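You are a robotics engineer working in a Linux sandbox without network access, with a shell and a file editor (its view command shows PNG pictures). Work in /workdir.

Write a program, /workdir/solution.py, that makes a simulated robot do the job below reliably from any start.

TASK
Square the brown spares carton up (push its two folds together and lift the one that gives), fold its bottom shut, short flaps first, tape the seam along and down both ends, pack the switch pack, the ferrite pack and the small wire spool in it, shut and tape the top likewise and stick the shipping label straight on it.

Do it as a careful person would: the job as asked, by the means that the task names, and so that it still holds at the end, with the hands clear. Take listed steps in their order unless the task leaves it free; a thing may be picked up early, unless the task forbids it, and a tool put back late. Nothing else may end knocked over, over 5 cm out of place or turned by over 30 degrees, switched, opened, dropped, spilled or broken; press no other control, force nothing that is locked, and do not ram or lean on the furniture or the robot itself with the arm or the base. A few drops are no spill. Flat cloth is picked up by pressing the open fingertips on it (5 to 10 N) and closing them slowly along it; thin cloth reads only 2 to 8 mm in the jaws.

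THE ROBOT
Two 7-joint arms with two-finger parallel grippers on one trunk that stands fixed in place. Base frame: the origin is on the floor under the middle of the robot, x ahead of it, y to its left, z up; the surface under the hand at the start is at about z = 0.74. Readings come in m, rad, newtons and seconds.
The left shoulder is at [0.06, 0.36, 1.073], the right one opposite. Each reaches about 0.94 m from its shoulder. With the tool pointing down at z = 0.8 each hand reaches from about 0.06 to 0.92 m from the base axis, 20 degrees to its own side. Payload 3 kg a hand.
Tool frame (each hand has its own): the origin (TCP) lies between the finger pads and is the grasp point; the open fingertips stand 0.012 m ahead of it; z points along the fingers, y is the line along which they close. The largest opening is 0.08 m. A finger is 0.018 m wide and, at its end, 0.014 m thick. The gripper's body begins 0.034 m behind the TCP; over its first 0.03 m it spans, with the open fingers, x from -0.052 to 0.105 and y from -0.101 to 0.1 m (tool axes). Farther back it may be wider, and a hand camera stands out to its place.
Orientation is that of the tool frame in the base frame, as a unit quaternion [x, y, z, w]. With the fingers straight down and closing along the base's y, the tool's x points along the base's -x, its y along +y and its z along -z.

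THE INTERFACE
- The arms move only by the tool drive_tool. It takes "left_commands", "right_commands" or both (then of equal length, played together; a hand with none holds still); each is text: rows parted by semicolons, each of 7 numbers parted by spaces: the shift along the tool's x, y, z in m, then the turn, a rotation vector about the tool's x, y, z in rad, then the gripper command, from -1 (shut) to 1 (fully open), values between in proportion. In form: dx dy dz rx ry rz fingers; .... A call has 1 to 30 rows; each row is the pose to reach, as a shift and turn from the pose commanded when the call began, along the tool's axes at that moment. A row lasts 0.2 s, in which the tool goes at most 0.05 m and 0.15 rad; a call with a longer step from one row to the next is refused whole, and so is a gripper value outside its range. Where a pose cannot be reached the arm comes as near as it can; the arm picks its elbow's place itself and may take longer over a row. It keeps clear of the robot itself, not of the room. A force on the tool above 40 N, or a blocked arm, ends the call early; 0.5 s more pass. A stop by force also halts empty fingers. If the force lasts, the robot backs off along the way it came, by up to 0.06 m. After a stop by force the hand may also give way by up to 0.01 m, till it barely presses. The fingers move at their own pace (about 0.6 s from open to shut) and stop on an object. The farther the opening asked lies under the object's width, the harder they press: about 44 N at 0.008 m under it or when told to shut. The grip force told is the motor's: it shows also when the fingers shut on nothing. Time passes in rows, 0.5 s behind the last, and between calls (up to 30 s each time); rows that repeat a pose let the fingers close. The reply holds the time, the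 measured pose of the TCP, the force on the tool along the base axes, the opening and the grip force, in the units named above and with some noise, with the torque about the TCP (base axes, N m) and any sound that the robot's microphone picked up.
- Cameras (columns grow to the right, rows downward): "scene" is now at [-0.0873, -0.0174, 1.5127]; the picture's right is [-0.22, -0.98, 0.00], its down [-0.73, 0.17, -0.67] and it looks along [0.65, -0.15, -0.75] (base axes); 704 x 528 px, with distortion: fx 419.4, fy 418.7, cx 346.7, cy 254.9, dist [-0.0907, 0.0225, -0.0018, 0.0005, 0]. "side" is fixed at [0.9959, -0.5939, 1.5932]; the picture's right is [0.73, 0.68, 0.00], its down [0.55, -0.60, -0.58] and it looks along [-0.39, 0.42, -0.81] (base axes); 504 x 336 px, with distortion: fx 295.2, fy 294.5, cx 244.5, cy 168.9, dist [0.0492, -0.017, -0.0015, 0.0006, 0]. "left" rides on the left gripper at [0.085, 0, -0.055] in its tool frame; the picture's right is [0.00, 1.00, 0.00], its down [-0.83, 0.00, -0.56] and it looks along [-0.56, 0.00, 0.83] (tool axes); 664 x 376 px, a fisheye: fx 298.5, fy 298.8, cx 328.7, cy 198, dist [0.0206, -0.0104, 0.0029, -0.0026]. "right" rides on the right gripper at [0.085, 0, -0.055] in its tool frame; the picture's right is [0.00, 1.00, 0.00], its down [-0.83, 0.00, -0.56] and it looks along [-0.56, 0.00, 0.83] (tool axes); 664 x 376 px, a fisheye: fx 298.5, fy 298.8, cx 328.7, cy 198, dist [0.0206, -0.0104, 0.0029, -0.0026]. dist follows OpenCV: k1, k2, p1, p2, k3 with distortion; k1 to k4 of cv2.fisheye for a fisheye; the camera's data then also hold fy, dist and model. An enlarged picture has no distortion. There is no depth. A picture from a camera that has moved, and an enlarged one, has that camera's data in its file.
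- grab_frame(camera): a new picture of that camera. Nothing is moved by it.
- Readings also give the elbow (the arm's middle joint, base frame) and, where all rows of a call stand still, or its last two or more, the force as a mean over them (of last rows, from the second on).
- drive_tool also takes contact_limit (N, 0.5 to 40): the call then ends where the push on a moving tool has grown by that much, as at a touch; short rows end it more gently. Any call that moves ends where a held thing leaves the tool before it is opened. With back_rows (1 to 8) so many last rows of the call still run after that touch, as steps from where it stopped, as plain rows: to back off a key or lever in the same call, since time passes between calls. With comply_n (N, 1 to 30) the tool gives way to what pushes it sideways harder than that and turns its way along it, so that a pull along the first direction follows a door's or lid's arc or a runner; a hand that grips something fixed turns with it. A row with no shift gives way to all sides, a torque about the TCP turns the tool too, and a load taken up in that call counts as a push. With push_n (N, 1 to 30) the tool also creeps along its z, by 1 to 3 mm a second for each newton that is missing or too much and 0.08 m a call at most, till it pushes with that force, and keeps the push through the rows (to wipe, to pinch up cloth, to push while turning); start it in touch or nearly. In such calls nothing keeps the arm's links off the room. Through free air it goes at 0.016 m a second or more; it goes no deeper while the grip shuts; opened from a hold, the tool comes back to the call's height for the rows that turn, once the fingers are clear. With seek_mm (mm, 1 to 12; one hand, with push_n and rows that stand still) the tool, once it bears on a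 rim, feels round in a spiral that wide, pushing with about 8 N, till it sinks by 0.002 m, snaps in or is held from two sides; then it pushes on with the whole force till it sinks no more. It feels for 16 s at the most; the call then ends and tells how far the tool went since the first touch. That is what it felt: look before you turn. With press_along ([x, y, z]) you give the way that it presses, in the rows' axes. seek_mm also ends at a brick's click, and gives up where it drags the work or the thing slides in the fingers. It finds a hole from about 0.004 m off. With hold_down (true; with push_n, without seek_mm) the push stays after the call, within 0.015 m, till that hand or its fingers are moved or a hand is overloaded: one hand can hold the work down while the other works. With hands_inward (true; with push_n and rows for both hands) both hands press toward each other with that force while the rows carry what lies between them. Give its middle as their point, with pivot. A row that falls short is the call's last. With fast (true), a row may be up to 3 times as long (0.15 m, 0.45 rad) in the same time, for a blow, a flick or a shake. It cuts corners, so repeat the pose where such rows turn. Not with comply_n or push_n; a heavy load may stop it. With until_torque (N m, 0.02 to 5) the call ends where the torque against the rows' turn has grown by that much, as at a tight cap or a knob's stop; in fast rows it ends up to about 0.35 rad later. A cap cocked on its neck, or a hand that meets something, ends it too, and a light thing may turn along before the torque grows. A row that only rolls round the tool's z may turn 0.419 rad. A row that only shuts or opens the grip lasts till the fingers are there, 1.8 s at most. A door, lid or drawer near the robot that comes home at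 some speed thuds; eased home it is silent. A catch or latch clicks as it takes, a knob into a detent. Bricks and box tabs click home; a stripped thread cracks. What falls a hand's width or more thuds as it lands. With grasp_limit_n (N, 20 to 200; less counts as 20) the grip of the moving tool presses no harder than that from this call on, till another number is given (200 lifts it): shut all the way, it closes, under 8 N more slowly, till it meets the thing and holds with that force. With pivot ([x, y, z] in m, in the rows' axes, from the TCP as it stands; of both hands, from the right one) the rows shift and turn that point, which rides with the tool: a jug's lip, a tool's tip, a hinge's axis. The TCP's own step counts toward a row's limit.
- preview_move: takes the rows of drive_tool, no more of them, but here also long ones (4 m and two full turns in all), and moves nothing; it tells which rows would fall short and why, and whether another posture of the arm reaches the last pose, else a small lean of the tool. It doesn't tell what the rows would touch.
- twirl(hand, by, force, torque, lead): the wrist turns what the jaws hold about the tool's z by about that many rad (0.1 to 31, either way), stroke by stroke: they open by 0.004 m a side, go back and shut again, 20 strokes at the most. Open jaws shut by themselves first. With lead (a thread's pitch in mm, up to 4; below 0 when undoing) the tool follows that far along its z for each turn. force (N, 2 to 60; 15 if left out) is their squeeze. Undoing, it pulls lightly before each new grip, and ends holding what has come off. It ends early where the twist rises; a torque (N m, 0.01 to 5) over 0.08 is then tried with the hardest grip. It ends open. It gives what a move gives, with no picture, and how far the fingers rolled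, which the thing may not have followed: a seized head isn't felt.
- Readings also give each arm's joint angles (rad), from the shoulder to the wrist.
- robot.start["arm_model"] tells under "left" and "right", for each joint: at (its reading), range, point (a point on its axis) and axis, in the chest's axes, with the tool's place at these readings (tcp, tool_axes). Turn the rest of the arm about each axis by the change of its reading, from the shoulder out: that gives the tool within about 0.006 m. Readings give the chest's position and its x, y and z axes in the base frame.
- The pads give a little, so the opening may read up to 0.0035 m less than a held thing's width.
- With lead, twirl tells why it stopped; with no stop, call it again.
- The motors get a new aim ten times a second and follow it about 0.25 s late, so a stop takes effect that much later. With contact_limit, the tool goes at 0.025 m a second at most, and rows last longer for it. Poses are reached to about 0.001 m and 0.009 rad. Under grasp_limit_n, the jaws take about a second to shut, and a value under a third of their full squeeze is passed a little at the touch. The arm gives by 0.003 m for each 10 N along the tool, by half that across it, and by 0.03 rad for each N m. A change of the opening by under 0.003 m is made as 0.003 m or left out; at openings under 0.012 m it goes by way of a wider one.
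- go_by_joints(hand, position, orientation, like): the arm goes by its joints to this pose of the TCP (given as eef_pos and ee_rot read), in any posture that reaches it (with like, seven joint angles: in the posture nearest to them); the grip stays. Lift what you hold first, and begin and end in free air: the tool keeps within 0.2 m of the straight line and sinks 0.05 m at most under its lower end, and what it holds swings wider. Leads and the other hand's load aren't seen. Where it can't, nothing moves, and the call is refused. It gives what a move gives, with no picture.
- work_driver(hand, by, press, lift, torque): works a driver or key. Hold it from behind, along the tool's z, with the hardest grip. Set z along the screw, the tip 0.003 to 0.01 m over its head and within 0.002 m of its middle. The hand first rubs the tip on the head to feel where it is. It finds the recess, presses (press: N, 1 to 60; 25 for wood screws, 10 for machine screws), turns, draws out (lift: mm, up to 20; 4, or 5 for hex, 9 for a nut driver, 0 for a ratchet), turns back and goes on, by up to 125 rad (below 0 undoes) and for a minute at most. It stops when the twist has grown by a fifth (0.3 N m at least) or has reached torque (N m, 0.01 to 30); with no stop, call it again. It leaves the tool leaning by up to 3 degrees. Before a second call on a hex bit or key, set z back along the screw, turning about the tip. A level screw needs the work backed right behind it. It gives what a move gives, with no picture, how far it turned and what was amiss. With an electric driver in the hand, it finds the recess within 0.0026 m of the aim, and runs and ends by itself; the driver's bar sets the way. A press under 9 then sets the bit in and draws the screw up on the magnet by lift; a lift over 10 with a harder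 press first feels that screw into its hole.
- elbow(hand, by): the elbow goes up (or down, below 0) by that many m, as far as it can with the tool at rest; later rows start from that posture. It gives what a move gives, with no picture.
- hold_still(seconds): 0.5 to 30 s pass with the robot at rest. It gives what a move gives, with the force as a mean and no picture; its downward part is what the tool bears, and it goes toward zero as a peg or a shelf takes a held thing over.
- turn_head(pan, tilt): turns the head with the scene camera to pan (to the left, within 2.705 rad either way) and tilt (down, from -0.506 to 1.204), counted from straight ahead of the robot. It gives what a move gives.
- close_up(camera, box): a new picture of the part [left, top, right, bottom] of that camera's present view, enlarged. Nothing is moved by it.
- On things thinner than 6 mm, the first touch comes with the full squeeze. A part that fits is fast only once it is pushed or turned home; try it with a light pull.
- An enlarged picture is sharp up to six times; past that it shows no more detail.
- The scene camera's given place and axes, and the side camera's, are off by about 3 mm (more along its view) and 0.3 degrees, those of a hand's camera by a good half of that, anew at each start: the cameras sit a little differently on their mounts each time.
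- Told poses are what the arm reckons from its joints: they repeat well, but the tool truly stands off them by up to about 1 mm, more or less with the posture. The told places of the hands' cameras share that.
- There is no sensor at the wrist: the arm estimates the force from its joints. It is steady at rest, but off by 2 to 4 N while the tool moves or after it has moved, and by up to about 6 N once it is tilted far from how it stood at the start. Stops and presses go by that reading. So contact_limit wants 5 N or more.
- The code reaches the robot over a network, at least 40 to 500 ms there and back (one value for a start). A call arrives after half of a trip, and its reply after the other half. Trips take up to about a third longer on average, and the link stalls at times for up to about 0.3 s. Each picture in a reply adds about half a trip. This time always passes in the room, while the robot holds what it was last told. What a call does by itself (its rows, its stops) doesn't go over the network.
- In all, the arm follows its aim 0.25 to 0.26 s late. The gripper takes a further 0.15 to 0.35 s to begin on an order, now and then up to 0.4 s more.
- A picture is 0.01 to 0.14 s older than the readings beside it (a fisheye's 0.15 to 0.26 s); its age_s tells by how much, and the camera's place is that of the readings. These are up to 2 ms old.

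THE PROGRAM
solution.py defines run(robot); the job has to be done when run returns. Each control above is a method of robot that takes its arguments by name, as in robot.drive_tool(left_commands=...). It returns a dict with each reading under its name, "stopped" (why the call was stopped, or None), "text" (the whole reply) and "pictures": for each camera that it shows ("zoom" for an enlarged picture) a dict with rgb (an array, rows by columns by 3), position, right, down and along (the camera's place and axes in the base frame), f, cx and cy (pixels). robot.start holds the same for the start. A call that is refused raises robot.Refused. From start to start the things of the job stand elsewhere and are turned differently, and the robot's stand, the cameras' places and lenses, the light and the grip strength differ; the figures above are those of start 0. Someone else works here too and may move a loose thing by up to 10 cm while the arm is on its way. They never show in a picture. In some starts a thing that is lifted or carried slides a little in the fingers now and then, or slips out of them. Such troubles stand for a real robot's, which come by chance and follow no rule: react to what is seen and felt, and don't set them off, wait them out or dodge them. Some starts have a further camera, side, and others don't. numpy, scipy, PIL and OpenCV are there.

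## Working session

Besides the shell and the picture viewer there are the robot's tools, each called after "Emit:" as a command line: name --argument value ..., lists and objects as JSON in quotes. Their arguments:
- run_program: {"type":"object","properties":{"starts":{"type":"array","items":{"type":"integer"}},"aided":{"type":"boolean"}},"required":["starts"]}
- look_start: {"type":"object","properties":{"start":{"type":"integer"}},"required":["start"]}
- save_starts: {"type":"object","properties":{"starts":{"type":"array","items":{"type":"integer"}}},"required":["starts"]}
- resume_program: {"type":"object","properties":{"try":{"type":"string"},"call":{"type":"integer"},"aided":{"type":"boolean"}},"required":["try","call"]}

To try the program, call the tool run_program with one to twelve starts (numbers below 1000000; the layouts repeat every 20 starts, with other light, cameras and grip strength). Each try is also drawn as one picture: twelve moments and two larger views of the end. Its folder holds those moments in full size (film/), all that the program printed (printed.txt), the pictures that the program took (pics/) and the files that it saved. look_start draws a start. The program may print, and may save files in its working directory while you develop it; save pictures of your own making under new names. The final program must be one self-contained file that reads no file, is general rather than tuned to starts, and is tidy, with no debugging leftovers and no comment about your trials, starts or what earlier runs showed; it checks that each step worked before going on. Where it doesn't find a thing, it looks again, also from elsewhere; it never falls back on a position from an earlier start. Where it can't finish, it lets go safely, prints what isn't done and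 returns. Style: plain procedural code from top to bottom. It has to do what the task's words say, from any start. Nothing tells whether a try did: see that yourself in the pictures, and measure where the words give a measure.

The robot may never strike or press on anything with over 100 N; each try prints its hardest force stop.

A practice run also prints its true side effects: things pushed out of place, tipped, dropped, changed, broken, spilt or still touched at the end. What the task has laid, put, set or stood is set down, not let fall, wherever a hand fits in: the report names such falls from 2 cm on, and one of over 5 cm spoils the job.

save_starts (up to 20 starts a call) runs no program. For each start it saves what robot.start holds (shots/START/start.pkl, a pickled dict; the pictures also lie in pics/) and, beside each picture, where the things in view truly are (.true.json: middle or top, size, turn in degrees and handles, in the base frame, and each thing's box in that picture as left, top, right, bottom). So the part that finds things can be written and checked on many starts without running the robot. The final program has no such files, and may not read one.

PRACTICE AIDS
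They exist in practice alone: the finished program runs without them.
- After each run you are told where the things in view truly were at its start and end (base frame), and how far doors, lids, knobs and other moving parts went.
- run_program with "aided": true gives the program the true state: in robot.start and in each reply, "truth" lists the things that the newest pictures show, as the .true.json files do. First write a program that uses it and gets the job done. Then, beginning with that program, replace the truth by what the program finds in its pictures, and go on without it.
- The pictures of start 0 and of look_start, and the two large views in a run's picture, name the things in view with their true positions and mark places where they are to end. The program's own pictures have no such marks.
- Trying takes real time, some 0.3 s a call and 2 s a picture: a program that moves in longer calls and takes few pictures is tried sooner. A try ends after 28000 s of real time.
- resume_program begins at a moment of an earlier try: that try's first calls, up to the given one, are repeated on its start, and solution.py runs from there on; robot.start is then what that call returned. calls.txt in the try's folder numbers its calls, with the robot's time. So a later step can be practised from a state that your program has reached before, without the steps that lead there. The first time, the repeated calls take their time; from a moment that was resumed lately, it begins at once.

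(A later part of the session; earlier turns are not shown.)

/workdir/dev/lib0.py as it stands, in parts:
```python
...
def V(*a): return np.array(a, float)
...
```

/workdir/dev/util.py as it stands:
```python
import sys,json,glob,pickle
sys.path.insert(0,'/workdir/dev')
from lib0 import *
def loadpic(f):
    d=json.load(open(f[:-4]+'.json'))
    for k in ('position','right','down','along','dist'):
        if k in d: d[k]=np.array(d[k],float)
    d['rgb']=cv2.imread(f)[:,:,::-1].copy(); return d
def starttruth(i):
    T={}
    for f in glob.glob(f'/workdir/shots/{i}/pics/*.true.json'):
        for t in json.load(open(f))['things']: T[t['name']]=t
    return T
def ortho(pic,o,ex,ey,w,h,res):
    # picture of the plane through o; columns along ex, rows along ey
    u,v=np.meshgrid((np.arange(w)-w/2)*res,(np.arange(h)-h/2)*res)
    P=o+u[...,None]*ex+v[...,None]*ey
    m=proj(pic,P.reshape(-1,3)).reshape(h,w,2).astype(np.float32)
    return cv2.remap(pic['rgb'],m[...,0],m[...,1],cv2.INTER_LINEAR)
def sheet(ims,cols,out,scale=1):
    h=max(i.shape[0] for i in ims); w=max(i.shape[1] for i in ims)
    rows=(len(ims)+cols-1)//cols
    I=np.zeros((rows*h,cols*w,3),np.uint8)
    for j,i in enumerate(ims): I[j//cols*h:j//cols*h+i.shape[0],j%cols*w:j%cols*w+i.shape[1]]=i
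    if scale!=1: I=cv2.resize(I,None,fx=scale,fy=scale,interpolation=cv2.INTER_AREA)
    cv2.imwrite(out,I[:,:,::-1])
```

View /workdir/pics/a.png

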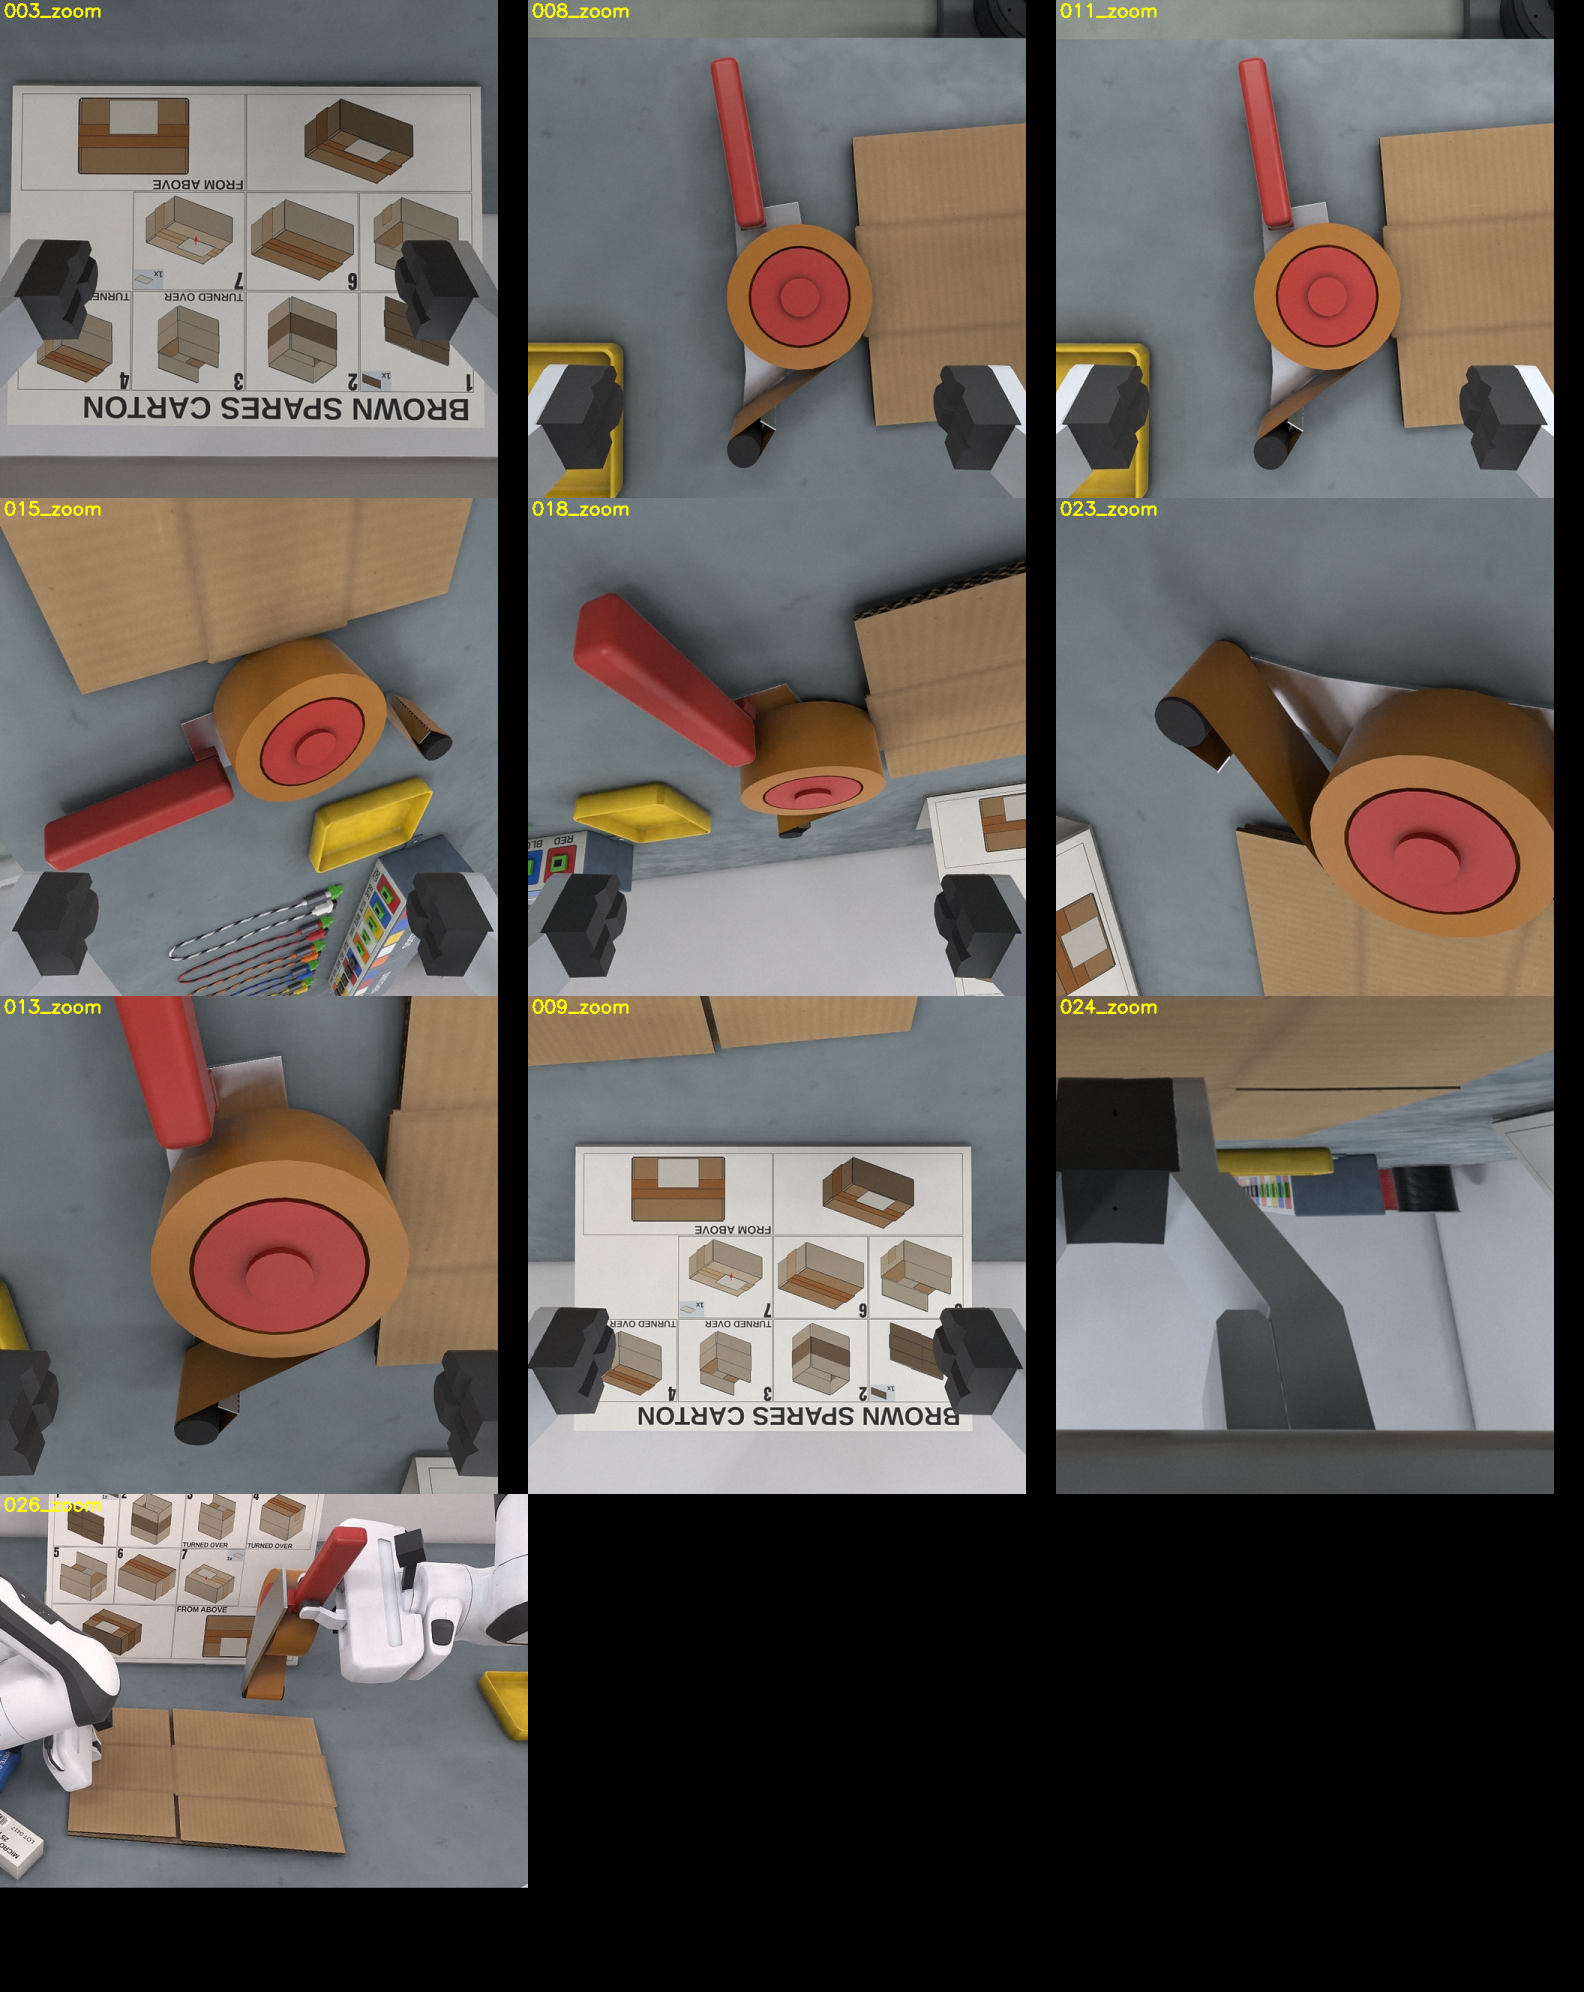

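```bash
cd /workdir; cat >> dev/lib0.py <<'E'
def rays(pic,uv):
    uv=np.atleast_2d(np.asarray(uv,float)); x=(uv[:,0]-pic['cx'])/pic['f']; y=(uv[:,1]-pic['cy'])/pic.get('fy',pic['f']); d=pic.get('dist')
    if pic.get('model')=='fisheye':
        td=np.hypot(x,y)+1e-12; t=td.copy()
        for i in range(12): t=td/(1+d[0]*t**2+d[1]*t**4+d[2]*t**6+d[3]*t**8)
        c=np.stack([x/td*np.sin(t),y/td*np.sin(t),np.cos(t)],1)
    else:
        if d is not None:
            x0,y0=x,y
            for i in range(12):
                r2=x*x+y*y; k=1+d[0]*r2+d[1]*r2**2+d[4]*r2**3
                x,y=(x0-2*d[2]*x*y-d[3]*(r2+2*x*x))/k,(y0-d[2]*(r2+2*y*y)-2*d[3]*x*y)/k
        c=np.stack([x,y,np.ones_like(x)],1); c/=np.linalg.norm(c,axis=1)[:,None]
    return c@np.array([pic['right'],pic['down'],pic['along']])
def handle_tilt(pic):
    im=pic['rgb'].astype(float); red=(im[...,0]>1.45*im[...,1])&(im[...,0]>1.45*im[...,2])&(im[...,1]<1.25*im[...,2]+8)
    Ct=np.array([[0,1,0],[-0.8267,0,-0.5627],[-0.5627,0,0.8267]]); Cw=np.array([pic['right'],pic['down'],pic['along']]); pts=[]
    for v in range(70,270,6):
        u=np.nonzero(red[v,150:510])[0]+150
        if len(u)<30: continue
        a,b=rays(pic,[(u[0]-0.5,v),(u[-1]+0.5,v)])@Cw.T@Ct
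        a,b=a/np.hypot(a[0],a[2]),b/np.hypot(b[0],b[2]); s=0.022/(b[1]-a[1]); pts.append(V(0.085,0,-0.055)+s*(a+b)/2)
    pts=np.array(pts); k,z0=np.polyfit(pts[:,0],pts[:,2],1)
    return -np.degrees(np.arctan(k)),z0,np.std(pts[:,2]-k*pts[:,0]-z0),pts[:,1].mean()
E
cd dev; python3 - <<'E'
from util import *
for f in ['039_start16/pics/108_right','040_start16/pics/103_right','042_start16/pics/100_right','008_start11/pics/011_right','008_start11/pics/014_right','008_start11/pics/018_right']:
    try: print(f,np.round(handle_tilt(loadpic('../runs/'+f+'.png')),4))
    except Exception as e: print(f,e)
E
```

```text
039_start16/pics/108_right [21.4619  0.0067  0.0071 -0.0017]
040_start16/pics/103_right [15.2489 -0.0145  0.0008  0.0002]
042_start16/pics/100_right [17.4945 -0.0069  0.0024 -0.0007]
008_start11/pics/011_right [ 0.0207 -0.0107  0.0002 -0.0001]
008_start11/pics/014_right [ 8.0348 -0.0046  0.0076 -0.0005]
008_start11/pics/018_right [19.2956  0.0067  0.0062 -0.0012]
```

```bash
cd /workdir; ls; cat mk.sh; wc -l dev/*.py
```

```text
dev
last.sh
mk.sh
pics
runs
shots
solution.py
start0
#!/bin/bash
# mk.sh exp.py [try call]
cd /workdir; cat dev/lib0.py dev/steps.py dev/$1 > solution.py
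if [ -n "$2" ]; then echo "RESUME=('$2',$3)" >> solution.py; fi
python3 -c "import ast;ast.parse(open('solution.py').read())"
   60 dev/caps.py
   34 dev/dry.py
   18 dev/e1.py
   23 dev/e10.py
   20 dev/e11.py
   50 dev/e12.py
   40 dev/e13.py
   36 dev/e14.py
   56 dev/e15.py
   68 dev/e16.py
   19 dev/e17.py
   18 dev/e18.py
    7 dev/e19.py
   25 dev/e2.py
    9 dev/e20.py
   14 dev/e21.py
    9 dev/e22.py
    5 dev/e23.py
    5 dev/e24.py
   11 dev/e25.py
   12 dev/e26.py
   30 dev/e3.py
   20 dev/e4.py
   22 dev/e5.py
   17 dev/e6.py
   24 dev/e7.py
   21 dev/e8.py
   23 dev/e9.py
   21 dev/kin.py
  198 dev/lib0.py
    8 dev/sheet.py
  117 dev/steps.py
   26 dev/study1.py
   12 dev/t1.py
    7 dev/t2.py
   10 dev/t3.py
   13 dev/t4.py
   15 dev/t5.py
   26 dev/util.py
 1149 total
```

```bash
cd /workdir; cat dev/lib0.py
```

```text
import numpy as np, cv2, time, os, pickle
from scipy.spatial.transform import Rotation as Rot, Slerp
np.set_printoptions(precision=4, suppress=True, linewidth=160)
S = {}
DOWN = np.array([[-1.,0,0],[0,1,0],[0,0,-1]])
def V(*a): return np.array(a, float)
def unit(v): v=np.asarray(v,float); return v/np.linalg.norm(v)
def rot(axis, deg): return Rot.from_rotvec(unit(axis)*np.radians(deg)).as_matrix()
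X,Y,Z = np.eye(3)
def begin(robot):
    S['robot']=robot; S['r']=robot.start; S['cmd']={}; S['grip']={}
    for h in ('left','right'):
        S['cmd'][h]=pose(h)
        w=robot.start[h+'_width']
        S['grip'][h]= -1 if robot.start[h+'_grip_force']>10 else w/0.04-1
    S['n']=0
    if RESUME:
        st=pickle.load(open('/workdir/runs/%s/states.pkl'%RESUME[0],'rb'))
        S['log']={k:v for k,v in st.items() if k<=RESUME[1]}
        S['cmd'],S['grip'],g=pickle.loads(st[RESUME[1]]); G.update(g); S['n']=RESUME[1]
G={}; RESUME=None
def keep():
    if S.get('dry'): return
    S.setdefault('log',{})[S['n']]=pickle.dumps((S['cmd'],S['grip'],G))
    pickle.dump(S['log'],open('states.pkl','wb'))
def pose(h):
    r=S['r']; return np.array(r[h+'_eef_pos']), Rot.from_quat(r[h+'_ee_rot']).as_matrix()
def force(h): return np.array(S['r'][h+'_ft_force'])
def call(name, **k):
    r=getattr(S['robot'],name)(**k)
    if 'left_eef_pos' in r: S['r']=r
    S['n']+=1; keep()
    if not S.get('dry'): open('joints.txt','a').write(repr((S['n'],name,{a:b for a,b in k.items() if a.endswith('commands') or a in('hand','like','position','orientation')},S['r']['left_joint angles'],S['r']['right_joint angles']))+'\n')
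    return r
def line(a, b, step=0.04, ang=0.13, n=None):
    (p0,R0),(p1,R1)=a,b
    rv=Rot.from_matrix(R0.T@R1).as_rotvec()
    if n is None: n=max(1,int(np.ceil(max(np.linalg.norm(p1-p0)/step,np.linalg.norm(rv)/ang))))
    return [(p0+(p1-p0)*i/n, R0@Rot.from_rotvec(rv*i/n).as_matrix()) for i in range(1,n+1)]
def play(paths, grips=None, **k):
    grips=grips or {}
    n=max(len(p) for p in paths.values())
    for i in range(0,n,30):
        args={}; start=dict(S['cmd'])
        for h,p in paths.items():
            p=p+[p[-1]]*(n-len(p))
            p0,R0=S['cmd'][h]
            g=grips.get(h,S['grip'][h]); S['grip'][h]=g
            args[h+'_commands']=';'.join(' '.join('%.5f'%v for v in [*(R0.T@(q-p0)),*Rot.from_matrix(R0.T@R).as_rotvec(),g]) for q,R in p[i:i+30])
            S['cmd'][h]=p[i:i+30][-1]
        r=call('drive_tool',**args,**k)
        extra=[l for l in r['text'].split('\n') if not l.startswith(('clock','left_','right_','chest','head','stops so far','left joints','right joints'))]
        extra=[e for e in extra if e and not e.startswith('stops so far') and 'as much as was asked' not in e]
        if extra: print('   >>',[e[:260] for e in extra])
        if ('measured one' in r['text'] or 'out of reach' in r['text']) and not r['stopped']:
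            for h in paths: S['cmd'][h]=pose(h)
            keep(); return r
        if r['stopped']:
            for h in paths:
                p=[start[h]]+paths[h][i:i+30]; q=pose(h)[0]; best=None
                for a,b in zip(p,p[1:]):
                    for c in line(a,b,n=40):
                        e=np.linalg.norm(c[0]-q)+0.05*Rot.from_matrix(c[1].T@pose(h)[1]).magnitude()
                        if best is None or e<best[0]: best=(e,c)
                S['cmd'][h]=best[1] if best and best[0]<0.004 else pose(h)
            keep()
            if 'contact_limit' not in k and not S.get('lenient'): show('STOP'); look(); raise SystemExit
            return r
    for h in paths:
        e=np.linalg.norm(S['cmd'][h][0]-pose(h)[0])
        if e>0.003+0.0004*np.linalg.norm(force(h)): print('   !! %s off by %.4f'%(h,e))
        if e>0.0025 and np.linalg.norm(force(h))<5.5: S['cmd'][h]=(pose(h)[0],S['cmd'][h][1]); keep()
    return r
def move(h,p,R=None,grip=None,step=0.04,**k):
    R=S['cmd'][h][1] if R is None else R
    return play({h:line(S['cmd'][h],(np.array(p,float),R),step)},{} if grip is None else {h:grip},**k)
def save(name,pic):
    cv2.imwrite(name+'.png',pic['rgb'][:,:,::-1])
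def truth(r=None):
    r=r or S['r']
    return {t['name']:t for t in r.get('truth',[])}
def proj(pic,P):
    P=np.atleast_2d(P)-pic['position']
    c=np.stack([P@pic['right'],P@pic['down'],P@pic['along']],-1)
    fx=pic['f']; fy=pic.get('fy',fx); d=pic.get('dist')
    if pic.get('model')=='fisheye':
        r=np.hypot(c[...,0],c[...,1])+1e-12; t=np.arctan2(r,c[...,2])
        td=t*(1+d[0]*t**2+d[1]*t**4+d[2]*t**6+d[3]*t**8)
        x,y=c[...,0]/r*td,c[...,1]/r*td
    else:
        x,y=c[...,0]/c[...,2],c[...,1]/c[...,2]
        if d is not None:
            r2=x*x+y*y; k=1+d[0]*r2+d[1]*r2**2+d[4]*r2**3
            x,y=x*k+2*d[2]*x*y+d[3]*(r2+2*x*x), y*k+d[2]*(r2+2*y*y)+2*d[3]*x*y
    return np.stack([pic['cx']+fx*x,pic['cy']+fy*y],-1)
def campose(eye,target,up=Z):
    # tool pose which puts the hand camera at eye looking at target
    a=unit(np.array(target)-eye); r=unit(np.cross(up,a)); d=np.cross(a,r)
    C=np.stack([r,d,a],1); Ct=np.array([[0,1,0],[-0.8267,0,-0.5627],[-0.5627,0,0.8267]]).T
    R=C@Ct.T
    return np.array(eye)-R@V(0.085,0,-0.055),R
def zoom(cam,P,half):
    pic=call('grab_frame',camera=cam)['pictures'][cam]
    u,v=proj(pic,P)[0]
    H,W=pic['rgb'].shape[:2]
    return call('close_up',camera=cam,box=[int(max(0,u-half)),int(max(0,v-half)),int(min(W,u+half)),int(min(H,v+half))])['pictures']['zoom']

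def tool(zdir, ydir):
    z=unit(zdir); y=unit(np.array(ydir)-z*np.dot(ydir,z)); return np.stack([np.cross(y,z),y,z],1)
def both(pl,Rl,pr,Rr,gl=None,gr=None,step=0.04,**k):
    a=line(S['cmd']['left'],(np.array(pl,float),Rl),step); b=line(S['cmd']['right'],(np.array(pr,float),Rr),step)
    n=max(len(a),len(b))
    g={}
    if gl is not None: g['left']=gl
    if gr is not None: g['right']=gr
    return play({'left':line(S['cmd']['left'],a[-1],n=n),'right':line(S['cmd']['right'],b[-1],n=n)},g,**k)
def show(tag=''):
    r=S['r']
    print('#%d'%S['n'],tag,'t=%.1f'%r['clock'],'L',r['left_eef_pos'],r['left_ft_force'],r['left_width'],'R',r['right_eef_pos'],r['right_ft_force'],r['right_width'])
def angles(r=None):
    T=truth(r)
    return ' '.join('%s=%.0f'%(''.join(w[0] for w in n[20:].replace(' flap','').split()),t['now']) for n,t in sorted(T.items()) if 'now' in t and 'carton' in n)
def look(cam='scene',tag=''):
    r=call('grab_frame',camera=cam); T=truth(r); c=T.get('brown spares carton')
    print('  look#%d'%S['n'],tag,c and (c['centre'],c['yaw'],c['tilt']),angles(r)); return r

def mix(a,b,s):
    return a[0]+(b[0]-a[0])*s, a[1]@Rot.from_rotvec(Rot.from_matrix(a[1].T@b[1]).as_rotvec()*s).as_matrix()
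def rows_needed(a,b,step):
    return max(np.linalg.norm(b[0]-a[0])/step, Rot.from_matrix(a[1].T@b[1]).magnitude()/0.14*max(1,0.02/step)**0.5,1e-6)
def go(goals,grips=None,step=0.045,**k):
    # goals: hand -> pose or list of poses; eased in and out
    goals={h:[S['cmd'][h]]+[(np.array(p,float),S['cmd'][h][1] if R is None else R) for p,R in (g if isinstance(g,list) else [g])] for h,g in goals.items()}
    m=max(len(g) for g in goals.values())
    goals={h:g+[g[-1]]*(m-len(g)) for h,g in goals.items()}
    seg=np.array([max(rows_needed(g[i],g[i+1],step) for g in goals.values()) for i in range(m-1)])
    cum=np.r_[0,np.cumsum(seg)]; tot=cum[-1]
    w=[0.5,0.5,0.2]; 
    while sum(w)<tot: w.insert(1,1.0)
    s=np.cumsum(w)/sum(w)*tot
    paths={}
    for h,g in goals.items():
        idx=np.clip(np.searchsorted(cum,s)-1,0,m-2)
        paths[h]=[mix(g[i],g[i+1],(x-cum[i])/seg[i]) for i,x in zip(idx,s)]
    return play(paths,grips,**k)
def mv(h,p,R=None,grip=None,**k): return go({h:(p,R)},None if grip is None else {h:grip},**k)
def grip(h,g,**k): return play({h:[S['cmd'][h]]*2},{h:g},**k)
def gunR(t,beta):
    b=np.radians(beta); xg=-(np.cos(b)*Z+np.sin(b)*t); yg=-(np.cos(b)*t-np.sin(b)*Z)
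    return np.stack([xg,yg,np.cross(xg,yg)],1)
def joints(h): print('   q',h,S['r'][h+'_joint angles'],'torque',S['r'][h+'_wrist_torque'],'gripF',S['r'][h+'_grip_force'])
def tr(name,cam='scene'):
    t=truth(call('grab_frame',camera=cam)).get(name); print('   ',t); return t
def sc(a): return np.sin(np.radians(a)),np.cos(np.radians(a))
def lean(cam,deg,toward=None):
    # fingers down, camera on side cam; the wrist leans by deg toward a horizontal direction
    R=tool(-Z,np.cross(-Z,unit(cam))); toward=cam if toward is None else toward
    return rot(np.cross(Z,toward),deg)@R if deg else R
def touch(P,n,R,half=0.0):
    d=R.T@(-n); s=V(0.008*np.tanh(4*d[0]),(0.012+half)*np.tanh(4*d[1]),0.012)
    return P-R@s,R
def rows(h,p):
    p0,R0=S['cmd'][h]
    return ';'.join(' '.join('%.5f'%v for v in [*(R0.T@(q-p0)),*Rot.from_matrix(R0.T@R).as_rotvec(),S['grip'][h]]) for q,R in p)
def preview(paths):
    r=call('preview_move',**{h+'_commands':rows(h,p) for h,p in paths.items()}); return r['text']
def jump(h,p,R,like=None):
    k={} if like is None else {'like':[float(v) for v in like]}
    S['cmd'][h]=(np.array(p),R)
    return call('go_by_joints',hand=h,position=[float(v) for v in p],orientation=[float(v) for v in Rot.from_matrix(R).as_quat()],**k)
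def repose(h,p,R,like,z=1.15):
    q=S['cmd'][h][0]; out=1 if h=='left' else -1
    if q[2]<z-0.01: mv(h,V(q[0],q[1]+0.04*out,z))
    jump(h,V(p[0],p[1]+0.04*out,z),R,like); joints(h)
def rays(pic,uv):
    uv=np.atleast_2d(np.asarray(uv,float)); x=(uv[:,0]-pic['cx'])/pic['f']; y=(uv[:,1]-pic['cy'])/pic.get('fy',pic['f']); d=pic.get('dist')
    if pic.get('model')=='fisheye':
        td=np.hypot(x,y)+1e-12; t=td.copy()
        for i in range(12): t=td/(1+d[0]*t**2+d[1]*t**4+d[2]*t**6+d[3]*t**8)
        c=np.stack([x/td*np.sin(t),y/td*np.sin(t),np.cos(t)],1)
    else:
        if d is not None:
            x0,y0=x,y
            for i in range(12):
                r2=x*x+y*y; k=1+d[0]*r2+d[1]*r2**2+d[4]*r2**3
                x,y=(x0-2*d[2]*x*y-d[3]*(r2+2*x*x))/k,(y0-d[2]*(r2+2*y*y)-2*d[3]*x*y)/k
        c=np.stack([x,y,np.ones_like(x)],1); c/=np.linalg.norm(c,axis=1)[:,None]
    return c@np.array([pic['right'],pic['down'],pic['along']])
def handle_tilt(pic):
    im=pic['rgb'].astype(float); red=(im[...,0]>1.45*im[...,1])&(im[...,0]>1.45*im[...,2])&(im[...,1]<1.25*im[...,2]+8)
    Ct=np.array([[0,1,0],[-0.8267,0,-0.5627],[-0.5627,0,0.8267]]); Cw=np.array([pic['right'],pic['down'],pic['along']]); pts=[]
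    for v in range(70,270,6):
        u=np.nonzero(red[v,150:510])[0]+150
        if len(u)<30: continue
        a,b=rays(pic,[(u[0]-0.5,v),(u[-1]+0.5,v)])@Cw.T@Ct
        a,b=a/np.hypot(a[0],a[2]),b/np.hypot(b[0],b[2]); s=0.022/(b[1]-a[1]); pts.append(V(0.085,0,-0.055)+s*(a+b)/2)
    pts=np.array(pts); k,z0=np.polyfit(pts[:,0],pts[:,2],1)
    return -np.degrees(np.arctan(k)),z0,np.std(pts[:,2]-k*pts[:,0]-z0),pts[:,1].mean()
```

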